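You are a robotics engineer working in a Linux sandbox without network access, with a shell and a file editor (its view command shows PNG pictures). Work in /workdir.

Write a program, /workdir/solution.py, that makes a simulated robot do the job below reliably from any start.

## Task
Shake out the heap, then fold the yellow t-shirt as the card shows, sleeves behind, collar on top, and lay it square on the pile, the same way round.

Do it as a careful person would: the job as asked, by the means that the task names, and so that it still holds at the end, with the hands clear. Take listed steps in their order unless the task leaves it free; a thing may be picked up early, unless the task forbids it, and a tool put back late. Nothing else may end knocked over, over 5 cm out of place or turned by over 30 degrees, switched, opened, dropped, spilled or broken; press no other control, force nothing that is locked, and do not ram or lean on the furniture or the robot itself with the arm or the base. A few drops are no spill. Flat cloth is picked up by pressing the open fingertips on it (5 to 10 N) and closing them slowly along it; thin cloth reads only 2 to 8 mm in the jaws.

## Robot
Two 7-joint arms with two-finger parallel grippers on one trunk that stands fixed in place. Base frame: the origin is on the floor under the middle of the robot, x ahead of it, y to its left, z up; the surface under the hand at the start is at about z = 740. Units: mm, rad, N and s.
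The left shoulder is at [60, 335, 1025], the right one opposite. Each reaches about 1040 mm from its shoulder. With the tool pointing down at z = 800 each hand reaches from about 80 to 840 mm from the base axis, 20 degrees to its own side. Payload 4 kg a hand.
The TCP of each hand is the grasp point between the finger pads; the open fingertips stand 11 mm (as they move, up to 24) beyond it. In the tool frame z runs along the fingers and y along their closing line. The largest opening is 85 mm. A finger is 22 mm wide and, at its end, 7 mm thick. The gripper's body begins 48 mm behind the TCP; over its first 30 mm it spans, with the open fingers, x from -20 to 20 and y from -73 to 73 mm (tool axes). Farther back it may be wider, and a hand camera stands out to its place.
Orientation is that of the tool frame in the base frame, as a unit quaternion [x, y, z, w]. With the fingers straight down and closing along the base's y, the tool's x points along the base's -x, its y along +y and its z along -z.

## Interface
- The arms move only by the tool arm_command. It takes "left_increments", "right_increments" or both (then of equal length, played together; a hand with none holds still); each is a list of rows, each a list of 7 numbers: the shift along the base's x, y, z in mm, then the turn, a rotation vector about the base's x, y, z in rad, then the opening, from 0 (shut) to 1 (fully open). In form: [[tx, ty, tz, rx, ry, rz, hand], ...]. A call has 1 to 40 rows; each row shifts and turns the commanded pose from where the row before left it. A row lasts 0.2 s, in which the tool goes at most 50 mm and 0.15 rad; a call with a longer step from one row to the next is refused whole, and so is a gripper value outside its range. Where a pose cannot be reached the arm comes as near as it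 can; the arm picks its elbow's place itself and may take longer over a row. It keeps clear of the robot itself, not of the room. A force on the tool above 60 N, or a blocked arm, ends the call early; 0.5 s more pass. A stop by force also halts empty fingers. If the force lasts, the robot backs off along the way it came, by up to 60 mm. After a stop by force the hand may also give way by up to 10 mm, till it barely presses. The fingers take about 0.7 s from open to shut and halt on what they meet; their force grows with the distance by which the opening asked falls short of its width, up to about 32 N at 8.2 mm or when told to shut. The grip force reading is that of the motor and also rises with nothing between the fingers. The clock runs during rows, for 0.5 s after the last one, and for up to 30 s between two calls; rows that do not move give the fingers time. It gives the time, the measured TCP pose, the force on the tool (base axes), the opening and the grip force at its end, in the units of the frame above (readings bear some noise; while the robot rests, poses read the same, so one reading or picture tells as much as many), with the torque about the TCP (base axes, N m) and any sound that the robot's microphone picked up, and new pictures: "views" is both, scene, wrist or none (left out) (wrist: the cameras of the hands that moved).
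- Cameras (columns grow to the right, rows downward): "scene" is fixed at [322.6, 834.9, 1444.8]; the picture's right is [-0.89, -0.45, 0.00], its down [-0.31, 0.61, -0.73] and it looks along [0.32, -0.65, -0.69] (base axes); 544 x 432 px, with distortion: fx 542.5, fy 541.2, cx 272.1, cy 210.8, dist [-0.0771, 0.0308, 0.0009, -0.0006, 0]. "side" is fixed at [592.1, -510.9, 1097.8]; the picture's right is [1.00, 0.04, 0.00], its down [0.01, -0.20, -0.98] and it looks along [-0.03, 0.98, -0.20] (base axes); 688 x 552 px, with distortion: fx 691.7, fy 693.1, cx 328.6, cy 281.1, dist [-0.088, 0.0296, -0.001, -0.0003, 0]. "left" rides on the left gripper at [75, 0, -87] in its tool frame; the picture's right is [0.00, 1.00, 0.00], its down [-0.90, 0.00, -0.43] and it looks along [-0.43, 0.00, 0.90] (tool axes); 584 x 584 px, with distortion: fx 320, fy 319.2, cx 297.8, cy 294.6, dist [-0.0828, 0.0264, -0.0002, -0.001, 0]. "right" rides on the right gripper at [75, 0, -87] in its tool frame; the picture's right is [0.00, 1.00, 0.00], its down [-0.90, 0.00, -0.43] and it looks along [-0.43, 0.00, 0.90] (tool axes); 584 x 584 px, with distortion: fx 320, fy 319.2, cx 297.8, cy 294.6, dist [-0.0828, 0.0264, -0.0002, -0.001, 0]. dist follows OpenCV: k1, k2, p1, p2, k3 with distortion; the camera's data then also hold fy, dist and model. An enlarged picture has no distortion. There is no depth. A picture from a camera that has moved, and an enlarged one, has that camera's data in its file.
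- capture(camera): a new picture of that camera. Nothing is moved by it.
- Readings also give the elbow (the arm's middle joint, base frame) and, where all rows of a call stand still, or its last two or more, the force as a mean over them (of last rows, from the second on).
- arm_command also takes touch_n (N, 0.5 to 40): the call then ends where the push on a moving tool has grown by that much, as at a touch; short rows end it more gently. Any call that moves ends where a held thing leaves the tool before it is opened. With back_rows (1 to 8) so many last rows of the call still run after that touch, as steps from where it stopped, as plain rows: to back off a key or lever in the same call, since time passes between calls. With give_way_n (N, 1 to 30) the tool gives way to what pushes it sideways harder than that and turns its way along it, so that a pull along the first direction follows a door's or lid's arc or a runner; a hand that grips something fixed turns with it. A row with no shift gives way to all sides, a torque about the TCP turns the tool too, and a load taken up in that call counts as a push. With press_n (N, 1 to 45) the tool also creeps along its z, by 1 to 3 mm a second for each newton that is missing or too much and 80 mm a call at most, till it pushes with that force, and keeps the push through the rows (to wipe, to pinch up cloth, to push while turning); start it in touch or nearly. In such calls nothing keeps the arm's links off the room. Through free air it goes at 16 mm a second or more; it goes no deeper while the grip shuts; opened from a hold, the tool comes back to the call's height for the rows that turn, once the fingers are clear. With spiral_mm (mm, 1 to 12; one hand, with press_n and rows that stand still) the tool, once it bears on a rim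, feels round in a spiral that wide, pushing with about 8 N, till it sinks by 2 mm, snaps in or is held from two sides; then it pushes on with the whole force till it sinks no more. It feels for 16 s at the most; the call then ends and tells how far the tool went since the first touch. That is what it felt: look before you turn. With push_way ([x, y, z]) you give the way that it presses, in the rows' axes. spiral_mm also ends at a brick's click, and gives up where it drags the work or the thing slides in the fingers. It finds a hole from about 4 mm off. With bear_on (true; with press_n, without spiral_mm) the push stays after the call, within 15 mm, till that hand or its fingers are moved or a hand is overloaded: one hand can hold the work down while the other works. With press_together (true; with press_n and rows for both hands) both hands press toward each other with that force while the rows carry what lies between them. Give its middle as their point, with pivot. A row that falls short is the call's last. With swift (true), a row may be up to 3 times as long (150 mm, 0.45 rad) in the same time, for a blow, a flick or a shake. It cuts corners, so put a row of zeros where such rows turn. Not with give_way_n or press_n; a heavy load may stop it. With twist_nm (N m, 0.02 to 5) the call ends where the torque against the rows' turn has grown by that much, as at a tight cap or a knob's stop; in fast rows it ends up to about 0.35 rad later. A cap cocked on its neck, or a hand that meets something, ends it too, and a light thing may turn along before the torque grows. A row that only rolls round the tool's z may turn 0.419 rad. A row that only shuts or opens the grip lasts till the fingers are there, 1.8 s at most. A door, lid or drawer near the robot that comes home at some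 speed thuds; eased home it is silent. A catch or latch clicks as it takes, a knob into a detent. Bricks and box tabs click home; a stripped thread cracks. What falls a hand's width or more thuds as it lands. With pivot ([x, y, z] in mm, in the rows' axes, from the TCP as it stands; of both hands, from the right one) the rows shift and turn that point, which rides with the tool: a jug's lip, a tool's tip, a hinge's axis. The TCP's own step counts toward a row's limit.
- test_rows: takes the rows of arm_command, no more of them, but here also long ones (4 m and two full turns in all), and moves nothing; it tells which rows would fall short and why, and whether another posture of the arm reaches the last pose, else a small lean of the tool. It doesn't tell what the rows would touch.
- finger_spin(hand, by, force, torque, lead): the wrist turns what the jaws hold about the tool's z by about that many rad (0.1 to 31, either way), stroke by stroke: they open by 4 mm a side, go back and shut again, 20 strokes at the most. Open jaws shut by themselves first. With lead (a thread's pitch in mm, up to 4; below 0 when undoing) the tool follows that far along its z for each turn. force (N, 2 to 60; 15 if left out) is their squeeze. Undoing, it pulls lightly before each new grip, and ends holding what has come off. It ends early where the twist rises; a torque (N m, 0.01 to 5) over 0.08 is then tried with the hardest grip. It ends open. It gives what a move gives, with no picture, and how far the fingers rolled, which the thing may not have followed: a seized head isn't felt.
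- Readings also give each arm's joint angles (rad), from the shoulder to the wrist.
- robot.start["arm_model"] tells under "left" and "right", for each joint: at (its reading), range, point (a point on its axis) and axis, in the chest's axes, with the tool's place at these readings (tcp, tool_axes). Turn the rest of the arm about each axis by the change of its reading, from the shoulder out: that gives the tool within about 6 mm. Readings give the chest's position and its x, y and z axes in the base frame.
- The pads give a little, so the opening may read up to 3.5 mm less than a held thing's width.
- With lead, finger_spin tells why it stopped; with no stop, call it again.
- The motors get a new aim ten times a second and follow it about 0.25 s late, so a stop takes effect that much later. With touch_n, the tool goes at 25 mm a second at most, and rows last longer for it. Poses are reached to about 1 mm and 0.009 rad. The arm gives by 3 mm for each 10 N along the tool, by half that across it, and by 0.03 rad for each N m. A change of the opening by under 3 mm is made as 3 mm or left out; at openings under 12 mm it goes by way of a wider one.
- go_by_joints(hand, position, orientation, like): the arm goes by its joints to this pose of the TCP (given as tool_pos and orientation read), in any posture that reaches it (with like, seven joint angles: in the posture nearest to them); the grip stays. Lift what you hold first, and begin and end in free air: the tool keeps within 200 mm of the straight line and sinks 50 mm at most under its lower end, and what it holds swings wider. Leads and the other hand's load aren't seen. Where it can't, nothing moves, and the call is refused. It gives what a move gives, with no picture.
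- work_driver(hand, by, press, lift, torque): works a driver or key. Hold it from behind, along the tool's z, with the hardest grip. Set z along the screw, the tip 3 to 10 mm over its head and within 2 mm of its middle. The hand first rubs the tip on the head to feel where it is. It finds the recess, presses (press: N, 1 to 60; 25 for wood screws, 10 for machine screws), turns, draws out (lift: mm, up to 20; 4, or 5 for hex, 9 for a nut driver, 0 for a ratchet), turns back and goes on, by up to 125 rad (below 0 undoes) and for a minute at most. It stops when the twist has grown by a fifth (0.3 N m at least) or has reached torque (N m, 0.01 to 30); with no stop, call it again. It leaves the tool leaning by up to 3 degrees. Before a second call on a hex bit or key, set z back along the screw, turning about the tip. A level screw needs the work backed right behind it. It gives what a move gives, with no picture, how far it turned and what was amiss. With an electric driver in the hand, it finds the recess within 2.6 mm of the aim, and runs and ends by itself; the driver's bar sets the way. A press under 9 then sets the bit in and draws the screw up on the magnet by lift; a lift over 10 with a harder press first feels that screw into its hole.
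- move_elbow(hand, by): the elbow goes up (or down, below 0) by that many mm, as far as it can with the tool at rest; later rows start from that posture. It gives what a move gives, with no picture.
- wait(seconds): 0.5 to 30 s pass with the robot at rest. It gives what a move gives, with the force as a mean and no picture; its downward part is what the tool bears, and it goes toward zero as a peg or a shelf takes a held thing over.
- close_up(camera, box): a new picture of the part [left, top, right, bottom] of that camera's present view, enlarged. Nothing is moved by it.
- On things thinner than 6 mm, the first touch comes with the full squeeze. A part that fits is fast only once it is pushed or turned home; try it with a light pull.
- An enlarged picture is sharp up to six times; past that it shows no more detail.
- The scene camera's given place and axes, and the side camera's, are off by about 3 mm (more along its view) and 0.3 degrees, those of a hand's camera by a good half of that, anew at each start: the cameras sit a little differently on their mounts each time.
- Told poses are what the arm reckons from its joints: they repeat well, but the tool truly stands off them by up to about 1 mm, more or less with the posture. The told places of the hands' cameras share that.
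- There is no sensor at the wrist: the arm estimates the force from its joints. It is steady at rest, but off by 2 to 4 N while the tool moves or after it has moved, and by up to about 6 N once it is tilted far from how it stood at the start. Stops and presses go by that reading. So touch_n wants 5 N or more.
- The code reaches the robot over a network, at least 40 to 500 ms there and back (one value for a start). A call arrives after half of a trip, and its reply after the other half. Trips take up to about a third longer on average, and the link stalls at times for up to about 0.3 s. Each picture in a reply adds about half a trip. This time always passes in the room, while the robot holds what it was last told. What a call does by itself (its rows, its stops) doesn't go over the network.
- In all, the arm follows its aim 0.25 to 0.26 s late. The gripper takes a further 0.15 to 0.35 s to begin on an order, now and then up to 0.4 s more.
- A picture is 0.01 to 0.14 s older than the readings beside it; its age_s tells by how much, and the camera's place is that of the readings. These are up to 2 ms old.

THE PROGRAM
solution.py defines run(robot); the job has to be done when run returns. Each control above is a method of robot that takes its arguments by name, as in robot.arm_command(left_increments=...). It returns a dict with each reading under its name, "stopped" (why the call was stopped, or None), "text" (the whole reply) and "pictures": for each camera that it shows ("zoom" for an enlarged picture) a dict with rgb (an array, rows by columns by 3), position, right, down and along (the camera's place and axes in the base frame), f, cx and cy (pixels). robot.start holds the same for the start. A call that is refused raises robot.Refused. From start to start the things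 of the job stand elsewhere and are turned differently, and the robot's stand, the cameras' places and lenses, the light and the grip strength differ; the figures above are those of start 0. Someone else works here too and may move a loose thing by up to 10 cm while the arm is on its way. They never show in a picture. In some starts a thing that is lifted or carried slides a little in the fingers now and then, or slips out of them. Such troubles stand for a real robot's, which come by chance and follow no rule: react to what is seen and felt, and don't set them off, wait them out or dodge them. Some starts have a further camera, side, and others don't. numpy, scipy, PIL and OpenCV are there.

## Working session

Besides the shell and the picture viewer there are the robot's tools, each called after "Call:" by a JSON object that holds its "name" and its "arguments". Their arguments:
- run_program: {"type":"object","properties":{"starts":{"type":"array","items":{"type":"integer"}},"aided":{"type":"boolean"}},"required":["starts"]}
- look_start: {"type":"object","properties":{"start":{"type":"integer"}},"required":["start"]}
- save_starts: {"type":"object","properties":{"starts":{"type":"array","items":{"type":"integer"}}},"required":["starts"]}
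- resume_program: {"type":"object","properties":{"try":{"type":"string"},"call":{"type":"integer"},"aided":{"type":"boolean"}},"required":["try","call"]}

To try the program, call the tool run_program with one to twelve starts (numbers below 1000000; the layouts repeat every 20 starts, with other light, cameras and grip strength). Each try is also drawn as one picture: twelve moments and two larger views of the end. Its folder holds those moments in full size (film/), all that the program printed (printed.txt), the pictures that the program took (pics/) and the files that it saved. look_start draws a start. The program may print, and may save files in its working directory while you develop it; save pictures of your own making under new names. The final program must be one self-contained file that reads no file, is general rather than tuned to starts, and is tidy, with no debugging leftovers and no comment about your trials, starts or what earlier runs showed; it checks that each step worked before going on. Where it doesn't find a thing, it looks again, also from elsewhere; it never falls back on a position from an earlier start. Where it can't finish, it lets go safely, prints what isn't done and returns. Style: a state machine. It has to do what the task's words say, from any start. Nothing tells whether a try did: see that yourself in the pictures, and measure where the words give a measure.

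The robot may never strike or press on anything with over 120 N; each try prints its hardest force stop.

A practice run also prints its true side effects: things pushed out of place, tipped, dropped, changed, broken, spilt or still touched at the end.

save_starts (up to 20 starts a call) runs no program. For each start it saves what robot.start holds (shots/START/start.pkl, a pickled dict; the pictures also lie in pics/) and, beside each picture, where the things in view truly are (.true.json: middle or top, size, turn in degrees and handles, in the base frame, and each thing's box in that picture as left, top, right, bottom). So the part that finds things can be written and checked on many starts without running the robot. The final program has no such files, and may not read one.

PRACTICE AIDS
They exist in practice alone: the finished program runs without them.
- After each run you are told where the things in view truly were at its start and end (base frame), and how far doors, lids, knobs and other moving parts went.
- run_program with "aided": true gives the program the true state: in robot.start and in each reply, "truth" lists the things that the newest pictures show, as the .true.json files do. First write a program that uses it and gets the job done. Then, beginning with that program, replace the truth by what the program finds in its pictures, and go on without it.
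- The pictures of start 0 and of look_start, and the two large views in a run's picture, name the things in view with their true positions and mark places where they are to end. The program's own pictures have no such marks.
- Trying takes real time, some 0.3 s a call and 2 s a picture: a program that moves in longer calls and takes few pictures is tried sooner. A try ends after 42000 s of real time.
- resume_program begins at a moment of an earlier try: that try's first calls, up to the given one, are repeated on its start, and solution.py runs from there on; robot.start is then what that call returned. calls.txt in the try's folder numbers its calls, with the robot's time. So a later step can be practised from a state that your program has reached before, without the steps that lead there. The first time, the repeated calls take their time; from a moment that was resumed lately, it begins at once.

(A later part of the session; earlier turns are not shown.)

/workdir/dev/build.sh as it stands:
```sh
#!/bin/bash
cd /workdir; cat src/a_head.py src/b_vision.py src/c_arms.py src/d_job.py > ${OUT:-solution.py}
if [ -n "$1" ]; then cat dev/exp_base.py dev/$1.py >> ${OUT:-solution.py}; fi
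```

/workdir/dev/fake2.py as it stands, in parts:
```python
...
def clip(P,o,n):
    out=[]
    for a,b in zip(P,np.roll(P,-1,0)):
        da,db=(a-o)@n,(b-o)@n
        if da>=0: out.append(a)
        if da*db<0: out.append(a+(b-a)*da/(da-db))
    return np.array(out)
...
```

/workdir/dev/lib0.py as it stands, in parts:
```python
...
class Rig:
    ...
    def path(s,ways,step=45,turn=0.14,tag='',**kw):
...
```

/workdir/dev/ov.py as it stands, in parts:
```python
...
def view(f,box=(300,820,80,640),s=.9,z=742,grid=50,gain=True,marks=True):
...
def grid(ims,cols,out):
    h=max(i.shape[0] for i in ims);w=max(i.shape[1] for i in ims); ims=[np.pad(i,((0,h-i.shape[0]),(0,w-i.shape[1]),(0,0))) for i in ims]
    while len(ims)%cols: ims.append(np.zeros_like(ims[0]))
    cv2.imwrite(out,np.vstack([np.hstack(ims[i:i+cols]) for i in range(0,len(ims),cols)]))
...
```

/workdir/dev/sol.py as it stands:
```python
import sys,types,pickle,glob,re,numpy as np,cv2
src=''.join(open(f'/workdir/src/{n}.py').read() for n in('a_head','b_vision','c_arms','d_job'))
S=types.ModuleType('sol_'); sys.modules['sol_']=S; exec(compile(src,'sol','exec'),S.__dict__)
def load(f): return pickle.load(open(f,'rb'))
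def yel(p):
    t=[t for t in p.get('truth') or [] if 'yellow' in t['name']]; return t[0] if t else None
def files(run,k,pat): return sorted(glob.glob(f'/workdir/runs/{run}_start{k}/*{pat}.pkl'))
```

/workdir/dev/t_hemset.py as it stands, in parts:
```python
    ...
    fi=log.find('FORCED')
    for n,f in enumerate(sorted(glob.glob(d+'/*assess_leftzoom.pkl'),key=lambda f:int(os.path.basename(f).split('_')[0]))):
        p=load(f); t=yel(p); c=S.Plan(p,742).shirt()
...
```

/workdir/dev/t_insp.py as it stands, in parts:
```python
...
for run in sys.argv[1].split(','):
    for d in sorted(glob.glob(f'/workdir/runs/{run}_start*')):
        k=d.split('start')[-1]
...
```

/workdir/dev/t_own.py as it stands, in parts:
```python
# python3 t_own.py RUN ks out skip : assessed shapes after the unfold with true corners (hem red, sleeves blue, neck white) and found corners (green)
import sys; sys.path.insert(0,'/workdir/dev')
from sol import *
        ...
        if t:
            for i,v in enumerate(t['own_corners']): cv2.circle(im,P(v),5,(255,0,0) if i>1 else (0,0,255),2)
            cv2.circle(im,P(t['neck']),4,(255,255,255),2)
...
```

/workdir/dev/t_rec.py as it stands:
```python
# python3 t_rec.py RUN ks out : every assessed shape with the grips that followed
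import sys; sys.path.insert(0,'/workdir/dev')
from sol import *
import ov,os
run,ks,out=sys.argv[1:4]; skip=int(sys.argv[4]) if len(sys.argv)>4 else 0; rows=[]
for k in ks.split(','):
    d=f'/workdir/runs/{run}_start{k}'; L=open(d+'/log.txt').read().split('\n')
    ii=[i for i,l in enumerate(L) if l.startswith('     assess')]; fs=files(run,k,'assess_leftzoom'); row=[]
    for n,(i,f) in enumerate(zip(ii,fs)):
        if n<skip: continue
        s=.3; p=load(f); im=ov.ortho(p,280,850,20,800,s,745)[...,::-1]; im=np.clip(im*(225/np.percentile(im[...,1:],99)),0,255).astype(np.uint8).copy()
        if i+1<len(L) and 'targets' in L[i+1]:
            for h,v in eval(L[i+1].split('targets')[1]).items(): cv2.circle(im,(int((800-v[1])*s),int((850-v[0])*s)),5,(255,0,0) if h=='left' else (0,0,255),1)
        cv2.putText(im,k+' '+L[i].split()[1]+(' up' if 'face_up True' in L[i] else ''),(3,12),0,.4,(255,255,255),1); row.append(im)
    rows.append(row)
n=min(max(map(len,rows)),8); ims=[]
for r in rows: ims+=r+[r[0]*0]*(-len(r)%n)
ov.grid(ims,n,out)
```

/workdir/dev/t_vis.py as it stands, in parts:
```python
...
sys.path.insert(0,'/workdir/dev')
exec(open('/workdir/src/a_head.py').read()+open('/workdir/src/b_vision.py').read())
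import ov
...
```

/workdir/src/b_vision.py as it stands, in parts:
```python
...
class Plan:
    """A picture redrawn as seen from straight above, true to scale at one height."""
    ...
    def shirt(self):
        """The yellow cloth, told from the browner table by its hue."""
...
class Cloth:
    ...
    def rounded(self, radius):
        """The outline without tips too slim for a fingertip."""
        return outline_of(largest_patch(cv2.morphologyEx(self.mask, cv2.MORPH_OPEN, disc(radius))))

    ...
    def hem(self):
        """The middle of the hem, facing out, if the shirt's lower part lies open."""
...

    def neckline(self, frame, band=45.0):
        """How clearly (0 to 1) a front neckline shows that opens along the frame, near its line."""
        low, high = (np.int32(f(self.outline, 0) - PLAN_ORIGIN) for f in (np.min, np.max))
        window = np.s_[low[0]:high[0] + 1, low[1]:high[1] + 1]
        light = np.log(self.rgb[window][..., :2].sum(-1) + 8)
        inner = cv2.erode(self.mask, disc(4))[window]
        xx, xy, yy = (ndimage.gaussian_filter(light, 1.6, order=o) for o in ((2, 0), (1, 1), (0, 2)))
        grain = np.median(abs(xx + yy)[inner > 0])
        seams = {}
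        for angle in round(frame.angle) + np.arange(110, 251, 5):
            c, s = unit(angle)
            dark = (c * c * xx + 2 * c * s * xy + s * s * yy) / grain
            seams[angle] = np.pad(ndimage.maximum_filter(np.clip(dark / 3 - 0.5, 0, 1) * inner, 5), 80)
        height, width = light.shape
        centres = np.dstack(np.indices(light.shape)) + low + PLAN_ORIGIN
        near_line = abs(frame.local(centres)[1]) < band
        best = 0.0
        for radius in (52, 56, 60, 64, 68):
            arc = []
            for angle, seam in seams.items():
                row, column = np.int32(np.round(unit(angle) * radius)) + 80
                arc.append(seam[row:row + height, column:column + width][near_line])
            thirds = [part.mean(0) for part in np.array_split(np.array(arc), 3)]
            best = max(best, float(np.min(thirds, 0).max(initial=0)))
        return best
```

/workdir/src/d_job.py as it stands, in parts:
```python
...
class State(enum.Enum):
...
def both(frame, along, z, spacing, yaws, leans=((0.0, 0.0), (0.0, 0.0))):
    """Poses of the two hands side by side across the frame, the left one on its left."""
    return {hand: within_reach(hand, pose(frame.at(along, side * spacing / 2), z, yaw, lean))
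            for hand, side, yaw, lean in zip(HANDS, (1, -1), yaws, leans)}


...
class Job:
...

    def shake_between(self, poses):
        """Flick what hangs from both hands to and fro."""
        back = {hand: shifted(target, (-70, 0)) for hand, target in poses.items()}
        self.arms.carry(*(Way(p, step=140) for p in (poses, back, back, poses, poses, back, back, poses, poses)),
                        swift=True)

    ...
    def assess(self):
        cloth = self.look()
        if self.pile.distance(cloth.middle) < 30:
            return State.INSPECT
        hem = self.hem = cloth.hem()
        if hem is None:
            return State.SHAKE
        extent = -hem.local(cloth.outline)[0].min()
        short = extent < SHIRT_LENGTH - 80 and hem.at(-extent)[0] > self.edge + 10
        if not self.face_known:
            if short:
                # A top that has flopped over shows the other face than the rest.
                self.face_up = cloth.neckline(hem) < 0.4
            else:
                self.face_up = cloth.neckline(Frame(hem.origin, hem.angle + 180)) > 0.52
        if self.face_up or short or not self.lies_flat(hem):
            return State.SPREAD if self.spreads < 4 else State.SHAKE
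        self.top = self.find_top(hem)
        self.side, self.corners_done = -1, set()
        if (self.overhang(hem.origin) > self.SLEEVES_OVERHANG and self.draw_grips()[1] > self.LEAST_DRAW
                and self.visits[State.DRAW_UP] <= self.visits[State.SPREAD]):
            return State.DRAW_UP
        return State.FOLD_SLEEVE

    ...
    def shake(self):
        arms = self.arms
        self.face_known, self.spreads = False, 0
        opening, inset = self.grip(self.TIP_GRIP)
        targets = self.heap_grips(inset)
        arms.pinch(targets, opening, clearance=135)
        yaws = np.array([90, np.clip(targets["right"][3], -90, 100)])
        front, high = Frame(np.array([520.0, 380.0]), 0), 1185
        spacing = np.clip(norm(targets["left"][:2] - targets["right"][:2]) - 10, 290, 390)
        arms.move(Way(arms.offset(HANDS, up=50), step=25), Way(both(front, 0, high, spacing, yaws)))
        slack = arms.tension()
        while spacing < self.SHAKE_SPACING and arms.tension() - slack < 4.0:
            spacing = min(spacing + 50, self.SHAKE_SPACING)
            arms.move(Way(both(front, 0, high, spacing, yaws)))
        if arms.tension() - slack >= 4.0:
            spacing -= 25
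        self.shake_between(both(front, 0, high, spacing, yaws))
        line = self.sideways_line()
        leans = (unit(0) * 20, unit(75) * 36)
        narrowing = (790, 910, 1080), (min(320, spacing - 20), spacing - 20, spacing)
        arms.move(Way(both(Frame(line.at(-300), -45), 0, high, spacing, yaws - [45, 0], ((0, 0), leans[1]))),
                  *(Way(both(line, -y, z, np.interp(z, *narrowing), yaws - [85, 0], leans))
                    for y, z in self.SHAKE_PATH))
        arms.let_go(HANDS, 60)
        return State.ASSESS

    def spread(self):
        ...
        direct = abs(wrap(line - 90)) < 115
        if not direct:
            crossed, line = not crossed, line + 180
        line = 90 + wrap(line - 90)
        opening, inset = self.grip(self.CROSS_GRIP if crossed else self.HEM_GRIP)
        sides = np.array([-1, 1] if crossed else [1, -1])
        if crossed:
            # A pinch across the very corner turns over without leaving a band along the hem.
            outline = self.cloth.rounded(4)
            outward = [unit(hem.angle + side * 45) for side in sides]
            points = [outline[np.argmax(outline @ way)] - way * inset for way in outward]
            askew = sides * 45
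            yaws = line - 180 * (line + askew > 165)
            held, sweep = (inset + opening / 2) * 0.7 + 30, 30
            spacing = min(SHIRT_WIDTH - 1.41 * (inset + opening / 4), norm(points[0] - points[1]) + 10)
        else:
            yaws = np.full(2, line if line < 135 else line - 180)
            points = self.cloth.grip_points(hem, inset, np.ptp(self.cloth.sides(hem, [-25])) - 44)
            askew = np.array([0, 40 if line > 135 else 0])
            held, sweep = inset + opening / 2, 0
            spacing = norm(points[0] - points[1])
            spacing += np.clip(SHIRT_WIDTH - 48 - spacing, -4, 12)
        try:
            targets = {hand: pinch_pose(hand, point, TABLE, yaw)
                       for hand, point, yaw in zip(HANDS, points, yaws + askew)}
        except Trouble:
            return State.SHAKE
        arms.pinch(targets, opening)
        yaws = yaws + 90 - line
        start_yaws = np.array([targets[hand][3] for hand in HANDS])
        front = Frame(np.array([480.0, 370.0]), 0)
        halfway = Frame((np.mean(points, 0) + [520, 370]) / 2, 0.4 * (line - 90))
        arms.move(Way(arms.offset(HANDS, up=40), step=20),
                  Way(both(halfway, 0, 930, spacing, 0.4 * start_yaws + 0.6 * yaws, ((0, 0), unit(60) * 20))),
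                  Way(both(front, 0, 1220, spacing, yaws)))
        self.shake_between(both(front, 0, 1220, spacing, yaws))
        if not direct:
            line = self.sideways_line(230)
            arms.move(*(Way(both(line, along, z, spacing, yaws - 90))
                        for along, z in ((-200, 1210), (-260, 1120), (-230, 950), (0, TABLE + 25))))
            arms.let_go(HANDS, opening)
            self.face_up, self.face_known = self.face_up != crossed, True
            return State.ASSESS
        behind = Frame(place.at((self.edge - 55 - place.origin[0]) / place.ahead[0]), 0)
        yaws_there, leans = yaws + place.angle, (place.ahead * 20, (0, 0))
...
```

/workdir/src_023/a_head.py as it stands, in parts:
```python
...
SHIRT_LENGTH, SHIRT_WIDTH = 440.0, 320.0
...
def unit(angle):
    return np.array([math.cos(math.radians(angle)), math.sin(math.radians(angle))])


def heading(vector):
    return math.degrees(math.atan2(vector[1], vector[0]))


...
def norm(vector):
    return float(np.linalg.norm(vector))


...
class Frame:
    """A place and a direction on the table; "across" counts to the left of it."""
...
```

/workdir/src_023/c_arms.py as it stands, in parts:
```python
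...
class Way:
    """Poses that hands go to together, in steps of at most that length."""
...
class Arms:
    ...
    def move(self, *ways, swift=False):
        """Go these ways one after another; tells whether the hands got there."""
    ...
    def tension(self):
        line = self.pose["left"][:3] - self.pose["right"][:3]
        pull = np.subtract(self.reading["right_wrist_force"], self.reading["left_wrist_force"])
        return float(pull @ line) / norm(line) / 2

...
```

```bash
cd /workdir; python3 - <<'E'
p='src/b_vision.py'; s=open(p).read()
s=s.replace('''    def neckline(self, frame, band=45.0):''','''    def bunched_hem(self):
        """The edge between the corners nearest the robot, if it is as short as a hem in pleats."""
        outline = self.rounded(4)
        left, right = (outline[np.argmax(outline @ unit(angle))] for angle in (150, 240))
        if self.area < 0.35 * SHIRT_LENGTH * SHIRT_WIDTH or not 210 < norm(left - right) < SHIRT_WIDTH:
            return None
        return Frame((left + right) / 2, heading(left - right) + 90)

    def neckline(self, frame, band=45.0):''')
open(p,'w').write(s)
p='src/d_job.py'; s=open(p).read()
s=s.replace('''        if hem is None:
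            return State.SHAKE
''','''        if hem is None:
            self.hem, self.face_up = cloth.bunched_hem(), True
            return State.SPREAD if self.hem is not None and self.spreads < 2 else State.SHAKE
''')
s=s.replace('''    def shake_between(self, poses):''','''    def stretch(self, frame, z, yaws, spacing, widest, step):
        """Part the hands until the cloth between them is taut; tells their spacing."""
        arms = self.arms
        slack = arms.tension()
        while spacing < widest:
            spacing = min(spacing + step, widest)
            arms.move(Way(both(frame, 0, z, spacing, yaws)))
            if arms.tension() - slack >= 4.0:
                return spacing - 25
        return spacing

    def shake_between(self, poses):''')
s=s.replace('''        slack = arms.tension()
        while spacing < self.SHAKE_SPACING and arms.tension() - slack < 4.0:
            spacing = min(spacing + 50, self.SHAKE_SPACING)
            arms.move(Way(both(front, 0, high, spacing, yaws)))
        if arms.tension() - slack >= 4.0:
            spacing -= 25
''','''        spacing = self.stretch(front, high, yaws, spacing, self.SHAKE_SPACING, 50)
''')
s=s.replace('''        narrowing = (790, 910, 1080), (min(320, spacing - 20), spacing - 20, spacing)
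''','''        # From the second shake on, the corner in the right hand is kept off the table's edge.
        last = SHIRT_WIDTH if self.visits[State.SHAKE] == 1 else SHIRT_WIDTH - 55
        narrowing = (790, 910, 1080), (min(last, spacing - 20), spacing - 20, spacing)
''')
s=s.replace('''            outline = self.cloth.rounded(4)
            outward =''','''            outline = self.cloth.rounded(4)
            outline = outline[outline[:, 0] > self.edge]
            outward =''')
s=s.replace('''            spacing = min(SHIRT_WIDTH - 1.41 * (inset + opening / 4), norm(points[0] - points[1]) + 10)
''','''            widest = SHIRT_WIDTH - 1.41 * (inset + opening / 4)
            spacing = min(widest, norm(points[0] - points[1]) + 10)
''')
s=s.replace('''            spacing += np.clip(SHIRT_WIDTH - 48 - spacing, -4, 12)
''','''            spacing = widest = spacing + np.clip(SHIRT_WIDTH - 48 - spacing, -4, 12)
''')
s=s.replace('''        self.shake_between(both(front, 0, 1220, spacing, yaws))
''','''        spacing = self.stretch(front, 1220, yaws, spacing, widest, 25)
        self.shake_between(both(front, 0, 1220, spacing, yaws))
''')
open(p,'w').write(s)
E
diff src_023/d_job.py src/d_job.py | head -90
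grep -h -A1 "^     assess SPREAD.*face_up True" runs/0{19,21,23}_start*/log.txt | grep targets | python3 -c "
import sys,numpy as np
print(sorted(round(np.linalg.norm(np.subtract(*[v[:2] for v in eval(l.split('targets')[1]).values()]))) for l in sys.stdin))"
cd dev; cat > t_bunch.py <<'E'
import sys; sys.path.insert(0,'/workdir/dev')
from sol import *
import os
for run in sys.argv[1].split(','):
  for d in sorted(glob.glob(f'/workdir/runs/{run}_start*')):
    out=[]
    for f in sorted(glob.glob(d+'/*assess_leftzoom.pkl')):
        c=S.Plan(load(f),742).shirt()
        if c is None or c.area<35000 or c.hem() is not None: continue
        o=c.rounded(4); l,r=(o[np.argmax(o@S.unit(a))] for a in (150,240)); h=c.bunched_hem(); t=yel(load(f))
        e=[round(min(np.linalg.norm(np.subtract(v[:2],q)) for v in t['own_corners'][:2])) for q in (l,r)] if t else None
        out.append(f"{os.path.basename(f)[:2]}: {c.area/1000:.0f}k d{np.linalg.norm(l-r):.0f} {'GUESS %d'%h.angle if h else '-'} {e}")
    if out: print(d.split('/')[-1],' | '.join(out))
E
python3 t_bunch.py 021,023
```

```text
56c56
<     FIRST_HALF_WIDTH, STRIP_WIDTH = 91.5, 177.0
---
>     FIRST_HALF_WIDTH, STRIP_WIDTH = 92.0, 177.0
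68c68
<     PILE_ASIDE, PILE_TURN = -3.0, -1.5
---
>     PILE_ASIDE, PILE_TURN = -2.0, -1.0
266a267,277
>     def stretch(self, frame, z, yaws, spacing, widest, step):
>         """Part the hands until the cloth between them is taut; tells their spacing."""
>         arms = self.arms
>         slack = arms.tension()
>         while spacing < widest:
>             spacing = min(spacing + step, widest)
>             arms.move(Way(both(frame, 0, z, spacing, yaws)))
>             if arms.tension() - slack >= 4.0:
>                 return spacing - 25
>         return spacing
> 
310c321,322
<             return State.SHAKE
---
>             self.hem, self.face_up = cloth.bunched_hem(), True
>             return State.SPREAD if self.hem is not None and self.spreads < 2 else State.SHAKE
351,356c363
<         slack = arms.tension()
<         while spacing < self.SHAKE_SPACING and arms.tension() - slack < 4.0:
<             spacing = min(spacing + 50, self.SHAKE_SPACING)
<             arms.move(Way(both(front, 0, high, spacing, yaws)))
<         if arms.tension() - slack >= 4.0:
<             spacing -= 25
---
>         spacing = self.stretch(front, high, yaws, spacing, self.SHAKE_SPACING, 50)
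360c367,369
<         narrowing = (790, 910, 1080), (min(320, spacing - 20), spacing - 20, spacing)
---
>         # From the second shake on, the corner in the right hand is kept off the table's edge.
>         last = SHIRT_WIDTH if self.visits[State.SHAKE] == 1 else SHIRT_WIDTH - 55
>         narrowing = (790, 910, 1080), (min(last, spacing - 20), spacing - 20, spacing)
383a393
>             outline = outline[outline[:, 0] > self.edge]
389c399,400
<             spacing = min(SHIRT_WIDTH - 1.41 * (inset + opening / 4), norm(points[0] - points[1]) + 10)
---
>             widest = SHIRT_WIDTH - 1.41 * (inset + opening / 4)
>             spacing = min(widest, norm(points[0] - points[1]) + 10)
396c407
<             spacing += np.clip(SHIRT_WIDTH - 48 - spacing, -4, 12)
---
>             spacing = widest = spacing + np.clip(SHIRT_WIDTH - 48 - spacing, -4, 12)
409a421
>         spacing = self.stretch(front, 1220, yaws, spacing, widest, 25)
637c649,650
<                   "its collar doesn't show in the middle": collar > 0.4 and cloth.neckline(box, 12) > 0.75 * collar}
---
>                   "its collar doesn't show in the middle":
>                   collar > 0.4 and cloth.neckline(box, MOST_OFF) > 0.75 * collar}
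[250, 273, 275, 277, 282, 286, 293, 294, 299, 300, 301, 302, 302, 302, 302, 303, 303, 303, 303, 303, 303, 303, 304, 304, 304, 305, 306]
021_start0 04: 64k d376 - [237, 145]
021_start2 05: 43k d372 - [41, 113] | 06: 72k d294 GUESS 197 [189, 141] | 07: 90k d278 GUESS 180 [373, 316] | 08: 74k d272 GUESS 201 [291, 110]
021_start3 05: 59k d379 - [34, 294] | 06: 82k d213 GUESS 184 [353, 278] | 07: 65k d288 GUESS 207 [31, 4]
021_start6 05: 47k d366 - [43, 109] | 06: 57k d363 - [308, 97]
021_start7 05: 72k d284 GUESS 215 [290, 6] | 10: 74k d297 GUESS 206 [28, 39]
021_start9 05: 50k d381 - [31, 113] | 06: 63k d332 - [244, 102]
023_start224 15: 59k d406 - [214, 20] | 16: 65k d255 GUESS 205 [34, 44]
023_start227 14: 67k d377 - [177, 43]
023_start229 14: 62k d380 - [219, 25] | 15: 59k d279 GUESS 202 [24, 43]
023_start230 14: 63k d350 - [187, 9] | 15: 59k d275 GUESS 205 [33, 72]
023_start232 15: 70k d399 - [241, 11] | 16: 62k d274 GUESS 202 [19, 4]
023_start239 15: 64k d366 - [182, 12]
```

```bash
cd /workdir; sed -i 's/>12000/>8500/' dev/exp16.py; dev/build.sh; python3 dev/fake2.py 19 13 2 2>&1 | grep -v -E "gap|j2|sing|go_by" | tail -20; dev/build.sh exp16; python3 -c "import ast;ast.parse(open('solution.py').read())"
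```

```text
== 19
Done: the shirt is 179 x 218 mm, its edges within 13 mm of the pile's.
   time 157 calls 63 pile (array([552.,  -5.]), -7.0)
== 13
Done: the shirt is 180 x 219 mm, its edges within 12 mm of the pile's.
   time 148 calls 57 pile (array([526.,  -3.]), 15.0)
== 2
Done: the shirt is 179 x 219 mm, its edges within 12 mm of the pile's.
   time 143 calls 57 pile (array([613.,  -4.]), 10.0)
```

Call:
{"name": "run_program", "arguments": {"starts": [259,207,210,212], "aided": true}}

```text
start 259: the program ran to its end; ended at 511 s after 228 calls; force stops 0; side effects: none; picture: runs/024_start259/film.png
truly, at the start (base frame, mm): small yellow t-shirt middle [563.0, 421.0, 772.0], its own corners (two of the hem, then the upper outer ends) [[642.0, 425.0, 741.0], [570.0, 416.0, 741.0], [514.0, 519.0, 741.0], [618.0, 344.0, 741.0]], the middle of its top edge [479.0, 443.0, 745.0], 20% lying open; small folded blue t-shirt middle [552.0, -5.0, 785.0], turned -97.0 degrees; small folded cream t-shirt middle [550.0, -20.0, 764.0], turned -99.0 degrees; shirt pile board middle [550.0, -10.0, 747.0], turned -98.0 degrees
truly, at the end (base frame, mm): small yellow t-shirt middle [530.0, -4.0, 812.0], its own corners (two of the hem, then the upper outer ends) [[637.0, 15.0, 802.0], [611.0, -27.0, 816.0], [552.0, 48.0, 816.0], [569.0, -19.0, 824.0]], the middle of its top edge [629.0, -26.0, 797.0], 24% lying open; t-shirt folding card middle [884.0, 404.0, 873.0], turned -77.0 degrees; small folded blue t-shirt middle [552.0, -5.0, 785.0], turned -97.0 degrees; small folded cream t-shirt middle [550.0, -20.0, 764.0], turned -99.0 degrees; shirt pile board middle [550.0, -10.0, 747.0], turned -98.0 degrees
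Done: the shirt is 184 x 228 mm, its edges within 8 mm of the pile's.
forced refold
Done: the shirt is 181 x 214 mm, its edges within 12 mm of the pile's.
shakes 2 spreads 4 real 9979

start 207: the program ran to its end; ended at 483 s after 206 calls; force stops 0; side effects: none; picture: runs/024_start207/film.png
truly, at the start (base frame, mm): small yellow t-shirt middle [569.0, 439.0, 772.0], its own corners (two of the hem, then the upper outer ends) [[490.0, 434.0, 741.0], [562.0, 443.0, 741.0], [618.0, 341.0, 741.0], [514.0, 516.0, 741.0]], the middle of its top edge [653.0, 417.0, 745.0], 20% lying open; small folded blue t-shirt middle [606.0, -1.0, 785.0], turned -66.0 degrees; small folded cream t-shirt middle [608.0, -10.0, 764.0], turned -68.0 degrees; shirt pile board middle [607.0, -6.0, 747.0], turned -67.0 degrees
truly, at the end (base frame, mm): small yellow t-shirt middle [590.0, -1.0, 811.0], its own corners (two of the hem, then the upper outer ends) [[668.0, 77.0, 805.0], [695.0, 14.0, 807.0], [616.0, 36.0, 826.0], [641.0, -20.0, 808.0]], the middle of its top edge [674.0, 66.0, 818.0], 25% lying open; t-shirt folding card middle [879.0, 449.0, 873.0], turned -108.0 degrees; small folded blue t-shirt middle [606.0, -1.0, 785.0], turned -66.0 degrees; small folded cream t-shirt middle [608.0, -10.0, 764.0], turned -68.0 degrees; shirt pile board middle [607.0, -6.0, 747.0], turned -67.0 degrees
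Done: the shirt is 183 x 218 mm, its edges within 13 mm of the pile's.
forced refold
Done: the shirt is 185 x 214 mm, its edges within 11 mm of the pile's.
shakes 2 spreads 4 real 9400

start 210: the program ran to its end; ended at 457 s after 192 calls; force stops 0; side effects: none; picture: runs/024_start210/film.png
truly, at the start (base frame, mm): small yellow t-shirt middle [563.0, 421.0, 772.0], its own corners (two of the hem, then the upper outer ends) [[642.0, 425.0, 741.0], [570.0, 416.0, 741.0], [514.0, 519.0, 741.0], [618.0, 344.0, 741.0]], the middle of its top edge [479.0, 443.0, 745.0], 20% lying open; small folded blue t-shirt middle [632.0, -5.0, 785.0], turned -76.0 degrees; small folded cream t-shirt middle [634.0, -7.0, 764.0], turned -78.0 degrees; shirt pile board middle [632.0, -10.0, 747.0], turned -77.0 degrees
truly, at the end (base frame, mm): small yellow t-shirt middle [541.0, 452.0, 752.0], its own corners (two of the hem, then the upper outer ends) [[386.0, 599.0, 757.0], [456.0, 323.0, 743.0], [619.0, 536.0, 757.0], [508.0, 287.0, 750.0]], the middle of its top edge [687.0, 468.0, 742.0], 42% lying open; small folded blue t-shirt middle [632.0, -5.0, 785.0], turned -76.0 degrees; small folded cream t-shirt middle [634.0, -7.0, 764.0], turned -79.0 degrees; shirt pile board middle [632.0, -10.0, 747.0], turned -77.0 degrees
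Done: the shirt is 182 x 223 mm, its edges within 2 mm of the pile's.
forced refold
Missed in 'lay the shirt flat, face down': the right hand caught too little cloth.
Missed in 'lay the shirt flat, face down': the right hand caught too little cloth.
out of time
shakes 4 spreads 7 real 8788

start 212: the program ran to its end; ended at 431 s after 199 calls; force stops 0; side effects: none; picture: runs/024_start212/film.png
truly, at the start (base frame, mm): small yellow t-shirt middle [569.0, 439.0, 772.0], its own corners (two of the hem, then the upper outer ends) [[490.0, 434.0, 741.0], [562.0, 443.0, 741.0], [618.0, 341.0, 741.0], [514.0, 516.0, 741.0]], the middle of its top edge [653.0, 417.0, 745.0], 20% lying open; small folded blue t-shirt middle [507.0, -3.0, 785.0], turned -85.0 degrees; small folded cream t-shirt middle [509.0, -8.0, 764.0], turned -88.0 degrees; shirt pile board middle [506.0, -8.0, 747.0], turned -86.0 degrees
truly, at the end (base frame, mm): small yellow t-shirt middle [492.0, -1.0, 813.0], its own corners (two of the hem, then the upper outer ends) [[573.0, 45.0, 804.0], [573.0, -63.0, 809.0], [528.0, 21.0, 821.0], [510.0, -23.0, 821.0]], the middle of its top edge [590.0, 29.0, 806.0], 26% lying open; small folded blue t-shirt middle [507.0, -3.0, 785.0], turned -85.0 degrees; t-shirt folding card middle [916.0, 350.0, 873.0], turned -87.0 degrees; small folded cream t-shirt middle [509.0, -8.0, 764.0], turned -88.0 degrees; shirt pile board middle [506.0, -8.0, 747.0], turned -86.0 degrees
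Done: the shirt is 186 x 222 mm, its edges within 7 mm of the pile's.
forced refold
Not done: the shirt is on the pile, but its collar doesn't show in the middle.
shakes 3 spreads 2 real 8894
```

```bash
cd /workdir/dev; python3 t_rec.py 024 259,207,210,212 ../out/a.png 2; cd ..; for s in 259 207 210 212; do echo == $s; grep -E "^     assess|final|packet" runs/024_start$s/log.txt | cut -c1-130; done
```

```text
== 259
     assess SHAKE hem None face_up True top None area 29812.0
     assess SPREAD hem ([529, 269], -87.0) face_up True top None area 93495.0
     assess DRAW_UP hem ([705, 293], -5.9) face_up False top ([274, 345], -7.0) area 129527.0
     assess FOLD_SLEEVE hem ([747, 287], -5.4) face_up False top ([316, 342], -7.4) area 141113.0
     packet ([423, 337], -12.8, 222, 184)
     final ([552, -9], -12.3, 228, 184) [-1. -7.] -5.3
     assess SHAKE hem None face_up True top ([317, 354], -11.4) area 52798.0
     assess SPREAD hem ([393, 488], 183.6) face_up True top ([317, 354], -11.4) area 61755.0
     assess DRAW_UP hem ([695, 301], -7.7) face_up False top ([265, 365], -8.4) area 121366.0
     assess SPREAD hem ([741, 296], -9.9) face_up True top ([265, 365], -8.4) area 138716.0
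     assess SPREAD hem ([517, 207], -90.2) face_up True top ([265, 365], -8.4) area 105748.0
     assess DRAW_UP hem ([719, 296], -8.7) face_up False top ([290, 367], -9.3) area 138689.0
     assess FOLD_SLEEVE hem ([744, 293], -10.6) face_up False top ([316, 371], -10.3) area 144013.0
     packet ([425, 361], -12.8, 217, 181)
     final ([545, -4], -6.8, 214, 181) [-9. -3.] 0.2
== 207
     assess SHAKE hem None face_up True top None area 30504.0
     assess SPREAD hem ([566, 303], -82.0) face_up False top None area 94061.0
     assess FOLD_SLEEVE hem ([745, 412], -17.6) face_up False top ([329, 541], -17.2) area 145036.0
     packet ([440, 511], -19.6, 222, 188)
     final ([607, -3], 18.6, 218, 183) [-2. -5.] -5.3
     assess SHAKE hem None face_up True top ([331, 549], -18.9) area 53436.0
     assess SPREAD hem ([388, 488], 193.9) face_up True top ([331, 549], -18.9) area 57418.0
     assess SPREAD hem ([729, 400], -12.3) face_up True top ([331, 549], -18.9) area 123525.0
     assess SPREAD hem ([529, 205], -89.5) face_up True top ([331, 549], -18.9) area 104895.0
     assess FOLD_SLEEVE hem ([743, 412], -20.2) face_up False top ([336, 564], -20.5) area 134420.0
     packet ([433, 520], -18.7, 219, 194)
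     final ([598, 5], 26.6, 214, 185) [-6.  6.] 2.9
== 210
     assess SHAKE hem None face_up True top None area 29978.0
     assess SPREAD hem ([558, 259], -82.2) face_up True top None area 96990.0
     assess FOLD_SLEEVE hem ([728, 346], -7.5) face_up False top ([297, 409], -8.4) area 140764.0
     packet ([431, 397], -14.8, 218, 185)
     final ([629, -3], 13.5, 223, 182) [-0.  1.] -0.7
     assess SHAKE hem None face_up True top ([337, 416], -11.9) area 58841.0
     assess SPREAD hem ([414, 460], 182.6) face_up True top ([337, 416], -11.9) area 64325.0
     assess SPREAD hem ([409, 456], 180.0) face_up True top ([337, 416], -11.9) area 66109.0
     assess SHAKE hem ([404, 460], 178.0) face_up True top ([337, 416], -11.9) area 66687.0
     assess SPREAD hem ([340, 446], 179.2) face_up False top ([337, 416], -11.9) area 127294.0
     assess SPREAD hem ([531, 212], -88.5) face_up True top ([337, 416], -11.9) area 104845.0
     assess SPREAD hem ([734, 350], -10.8) face_up False top ([337, 416], -11.9) area 124635.0
     assess SPREAD hem ([738, 346], -7.0) face_up False top ([337, 416], -11.9) area 122627.0
     assess SHAKE hem ([740, 346], -8.4) face_up False top ([337, 416], -11.9) area 121206.0
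     assess SHAKE hem None face_up True top ([337, 416], -11.9) area 60814.0
== 212
     assess SHAKE hem None face_up True top None area 30169.0
     assess SPREAD hem ([595, 294], -80.3) face_up False top None area 93577.0
     assess FOLD_SLEEVE hem ([761, 323], -8.5) face_up False top ([330, 387], -8.5) area 144781.0
     packet ([460, 378], -12.8, 223, 187)
     final ([499, 2], 5.0, 222, 186) [-5.  3.] 0.8
     assess SHAKE hem None face_up True top ([331, 395], -10.4) area 41711.0
     assess SHAKE hem None face_up True top ([331, 395], -10.4) area 62745.0
     assess SPREAD hem ([372, 478], 175.1) face_up True top ([331, 395], -10.4) area 78412.0
     assess FOLD_SLEEVE hem ([742, 329], -12.7) face_up False top ([313, 402], -9.3) area 132979.0
     packet ([435, 386], -11.4, 219, 192)
     final ([498, 4], 4.5, 222, 189) [-7.  5.] 0.4
```

View /workdir/out/a.png

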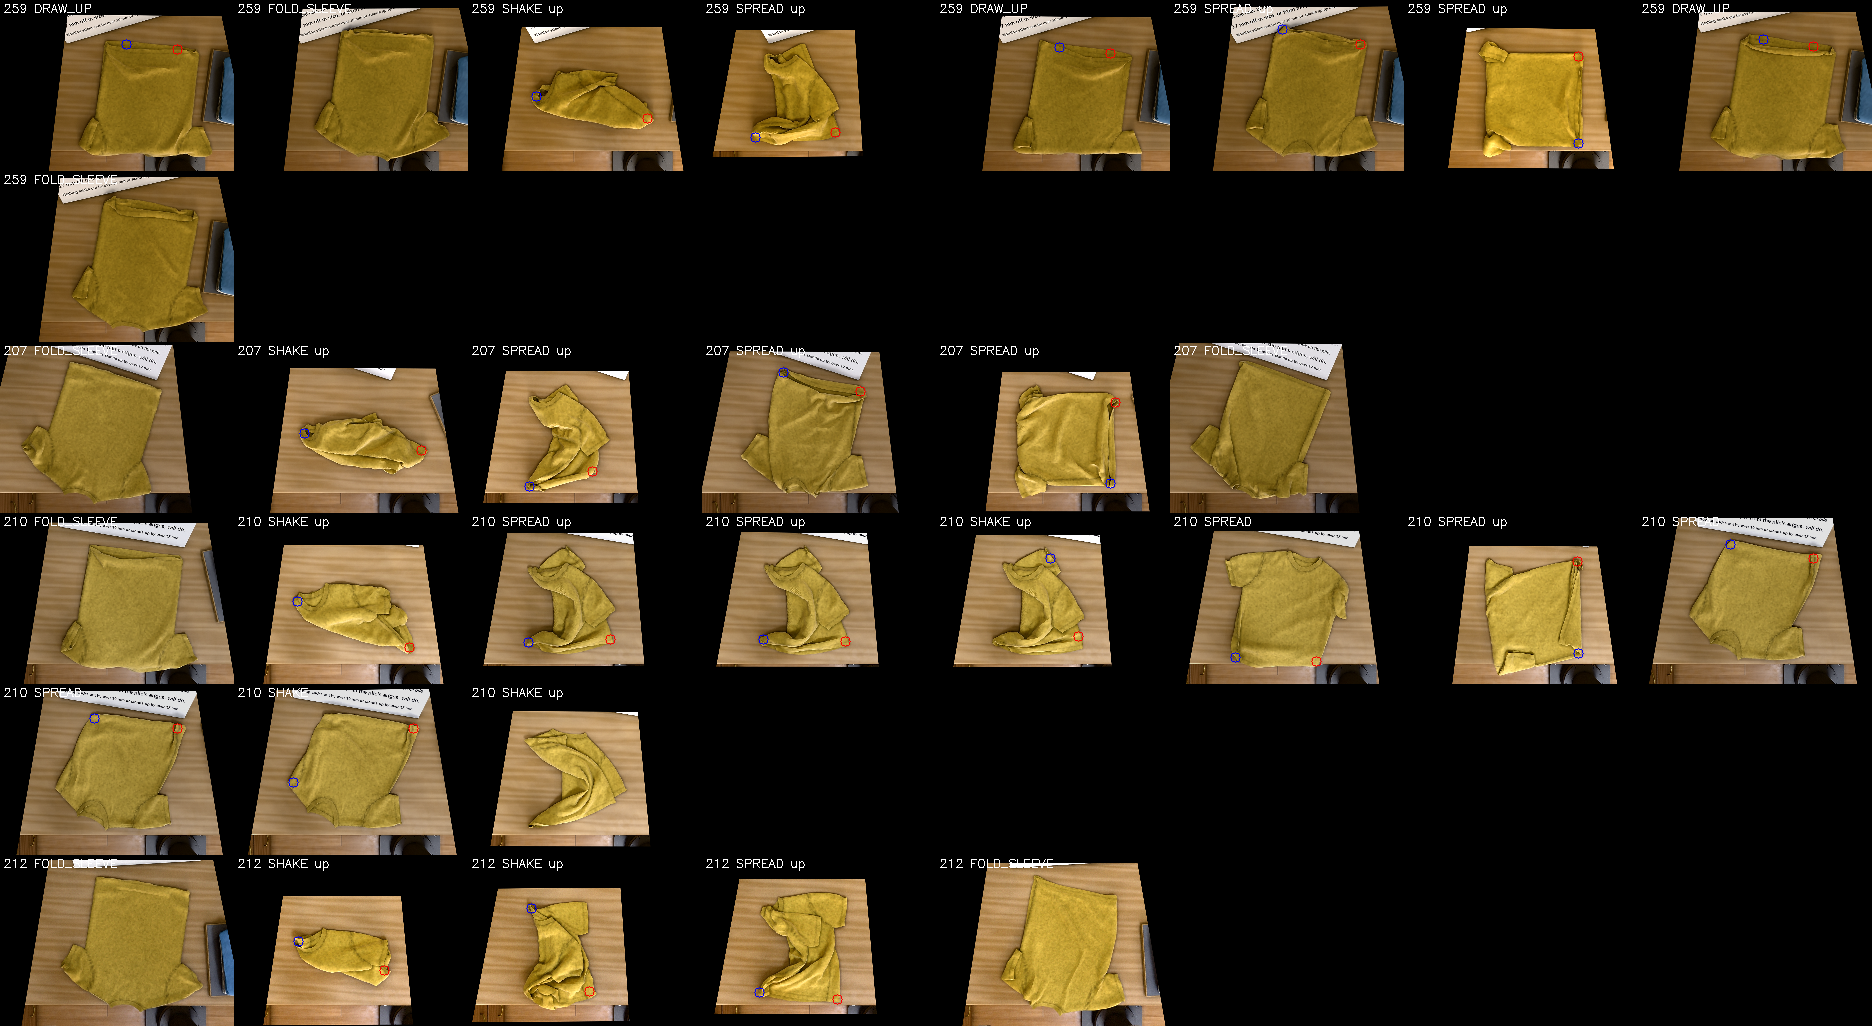

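```bash
cd /workdir; python3 - <<'E'
import sys; sys.path.insert(0,'dev')
from sol import *
import ov
P={259:(552,-5),207:(606,-1),210:(632,-5),212:(507,-3)}; ims=[]
for n in (0,1):
  for k,(x,y) in P.items():
    fs=sorted(glob.glob(f'runs/024_start{k}/*inspect*.pkl'))
    ims.append(ov.view(fs[n],(x-150,x+150,y-150,y+150),1.3,808,grid=500) if n<len(fs) else np.zeros((390,390,3),np.uint8))
ov.grid(ims,4,'out/b.png')
E
grep -n -E "pinch\]|targets|truth|assess [A-Z]|neckline" runs/024_start210/log.txt | sed -E 's/ J\[[^]]*\]//g; s/real=[0-9]+ //' | cut -c1-230 | awk '/inspect/{f=1} f' | head -60
```

```text
93:     truth 13_inspect_rightzoom {'corners': [[745, -64, 807], [696, 99, 813], [513, 53, 821], [550, -111, 821]], 'top_z': 837.0, 'own_corners': [[710, 63, 803], [716, -18, 803], [610, 42, 809], [632, -23, 817]], 'lies_open': 0.
94:     neckline 0.96 13
95:     neckline 0.96 13 17.0
98:     targets {'left': [665, 53, 810, 45, 0, 0]}
99:[unfold.pinch] #97 t=202 l:[663,51,815] F[1,3,-2] w25.5 g0
100:[unfold.pinch] #98 t=209 l:[665,52,806] F[0,2,7] w2.8 g8
104:     truth 14_assess_leftzoom {'corners': [[586, 584, 751], [542, 596, 748], [387, 215, 754], [517, 239, 781]], 'top_z': 799.0, 'own_corners': [[555, 326, 742], [398, 213, 750], [596, 293, 750], [592, 439, 749]], 'lies_open': 
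105:     assess SHAKE hem None face_up True top ([337, 416], -11.9) area 58841.0
106:     targets {'left': [556, 587, 740, 67, 0, 0], 'right': [401, 216, 740, 67, 0, 0]}
107:[shake.pinch] #105 t=225 l:[556,587,741] F[-1,0,2] w50.5 g0 r:[402,215,741] F[1,-3,4] w50.5 g1
108:[shake.pinch] #106 t=231 l:[559,587,744] F[2,2,7] w6.5 g10 r:[403,215,744] F[1,0,7] w4.0 g10
115:     truth 15_assess_leftzoom {'corners': [[735, 466, 742], [668, 600, 752], [408, 593, 761], [421, 317, 742]], 'top_z': 791.0, 'own_corners': [[421, 317, 742], [416, 597, 756], [541, 318, 748], [726, 476, 746]], 'lies_open': 
116:     assess SPREAD hem ([414, 460], 182.6) face_up True top ([337, 416], -11.9) area 64325.0
117:     targets {'left': [417, 599, 740, 48, 0, 0], 'right': [427, 325, 740, 129, -15, 19]}
118:[spread.pinch] #116 t=258 l:[414,599,746] F[0,2,3] w28.0 g0 r:[426,325,749] F[2,-4,0] w28.5 g0
119:[spread.pinch] #117 t=260 l:[416,598,746] F[1,0,7] w2.5 g27 r:[427,327,749] F[0,-1,8] w0.0 g22
122:     truth 16_assess_leftzoom {'corners': [[739, 457, 743], [675, 592, 751], [410, 599, 748], [410, 309, 742]], 'top_z': 793.0, 'own_corners': [[410, 309, 742], [419, 602, 746], [531, 316, 748], [726, 462, 746]], 'lies_open': 
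123:     assess SPREAD hem ([409, 456], 180.0) face_up True top ([337, 416], -11.9) area 66109.0
124:     targets {'left': [427, 594, 740, 45, 0, 0], 'right': [422, 322, 740, 129, -13, 16]}
125:[spread.pinch] #123 t=272 l:[426,596,746] F[1,2,1] w34.0 g0 r:[421,321,747] F[0,-3,5] w34.8 g0
126:[spread.pinch] #124 t=275 l:[427,596,746] F[3,2,8] w4.0 g27 r:[422,322,748] F[1,-1,6] w0.0 g22
129:     truth 17_assess_leftzoom {'corners': [[681, 577, 751], [422, 615, 742], [401, 313, 742], [733, 435, 743]], 'top_z': 794.0, 'own_corners': [[401, 313, 742], [417, 608, 748], [515, 312, 749], [720, 442, 746]], 'lies_open': 
130:     assess SHAKE hem ([404, 460], 178.0) face_up True top ([337, 416], -11.9) area 66687.0
131:     targets {'left': [697, 419, 740, 20, 0, 0], 'right': [437, 325, 740, 20, 11, 4]}
132:[shake.pinch] #130 t=286 l:[696,419,741] F[1,1,0] w62.5 g0 r:[436,324,741] F[0,-3,5] w62.5 g1
133:[shake.pinch] #131 t=290 l:[697,421,745] F[0,3,7] w4.0 g27 r:[436,327,747] F[0,0,6] w3.2 g27
140:     truth 18_assess_leftzoom {'corners': [[630, 225, 742], [694, 616, 750], [363, 588, 742], [338, 315, 734]], 'top_z': 775.0, 'own_corners': [[371, 552, 771], [342, 349, 681], [548, 258, 744], [690, 605, 746]], 'lies_open': 
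141:     neckline 0.07 359
142:     assess SPREAD hem ([340, 446], 179.2) face_up False top ([337, 416], -11.9) area 127294.0
143:     targets {'left': [368, 581, 740, 44, 0, 0], 'right': [355, 312, 740, 134, 0, 0]}
144:[spread.pinch] #141 t=316 l:[366,578,745] F[0,2,5] w28.5 g0 r:[356,309,744] F[0,-2,6] w28.8 g0
145:[spread.pinch] #142 t=319 l:[367,577,746] F[3,2,6] w3.2 g26 r:[358,310,745] F[2,0,8] w3.2 g27
152:     truth 19_assess_leftzoom {'corners': [[691, 222, 752], [696, 520, 750], [315, 494, 737], [376, 222, 749]], 'top_z': 773.0, 'own_corners': [[663, 209, 748], [429, 286, 751], [385, 461, 767], [683, 520, 754]], 'lies_open': 
153:     assess SPREAD hem ([531, 212], -88.5) face_up True top ([337, 416], -11.9) area 104845.0
154:     targets {'left': [383, 220, 740, 136, 0, 0], 'right': [688, 221, 740, 46, 15, 16]}
155:[spread.pinch] #152 t=345 l:[380,220,746] F[2,1,2] w27.5 g0 r:[687,220,750] F[1,-2,2] w27.5 g0
156:[spread.pinch] #153 t=348 l:[381,220,745] F[1,2,7] w2.0 g26 r:[685,223,751] F[-3,-1,7] w2.8 g27
162:     truth 20_assess_leftzoom {'corners': [[754, 497, 753], [413, 563, 742], [375, 250, 751], [712, 192, 750]], 'top_z': 766.0, 'own_corners': [[708, 220, 766], [689, 459, 748], [511, 548, 748], [379, 260, 745]], 'lies_open': 
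163:     neckline 0.1 169
164:     assess SPREAD hem ([734, 350], -10.8) face_up False top ([337, 416], -11.9) area 124635.0
165:     targets {'left': [746, 491, 740, 79, 0, 0], 'right': [700, 215, 740, 79, 6, 31]}
166:[spread.pinch] #162 t=373 l:[747,492,745] F[-1,1,-1] w40.0 g0 r:[701,213,749] F[2,-3,4] w40.5 g0
167:[spread.pinch] #163 t=375 l:[747,493,744] F[-1,3,7] w3.2 g27 r:[701,214,750] F[0,-2,7] w3.5 g26
173:     truth 21_assess_leftzoom {'corners': [[745, 493, 758], [504, 617, 750], [385, 236, 750], [708, 191, 752]], 'top_z': 770.0, 'own_corners': [[712, 213, 767], [681, 454, 747], [506, 532, 746], [389, 246, 745]], 'lies_open': 
174:     neckline 0.1 173
175:     assess SPREAD hem ([738, 346], -7.0) face_up False top ([337, 416], -11.9) area 122627.0
176:     targets {'left': [736, 486, 740, 83, 0, 0], 'right': [703, 207, 740, 83, 4, 34]}
177:[spread.pinch] #172 t=399 l:[736,485,742] F[-1,2,3] w40.8 g1 r:[705,205,749] F[1,-1,3] w40.0 g0
178:[spread.pinch] #173 t=402 l:[737,486,744] F[-1,2,7] w4.0 g27 r:[705,207,750] F[-2,0,8] w3.2 g26
184:     truth 22_assess_leftzoom {'corners': [[738, 508, 750], [422, 558, 746], [385, 248, 750], [707, 190, 753]], 'top_z': 768.0, 'own_corners': [[709, 215, 766], [681, 463, 745], [515, 534, 747], [390, 258, 745]], 'lies_open': 
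185:     neckline 0.09 172
186:     assess SHAKE hem ([740, 346], -8.4) face_up False top ([337, 416], -11.9) area 121206.0
187:     targets {'left': [521, 603, 740, 114, 0, 0], 'right': [701, 202, 740, 90, 0, 42]}
188:[shake.pinch] #182 t=427 l:[520,602,741] F[-1,2,3] w50.5 g0 r:[702,201,749] F[2,-3,4] w50.0 g0
189:[shake.pinch] #183 t=434 l:[520,602,745] F[0,2,7] w6.0 g13 r:[701,202,750] F[-1,-3,8] w2.8 g27
196:     truth 23_assess_leftzoom {'corners': [[688, 411, 746], [660, 611, 758], [382, 604, 747], [460, 311, 742]], 'top_z': 783.0, 'own_corners': [[386, 599, 757], [456, 323, 743], [619, 536, 757], [508, 287, 750]], 'lies_open': 
197:     assess SHAKE hem None face_up True top ([337, 416], -11.9) area 60814.0
```

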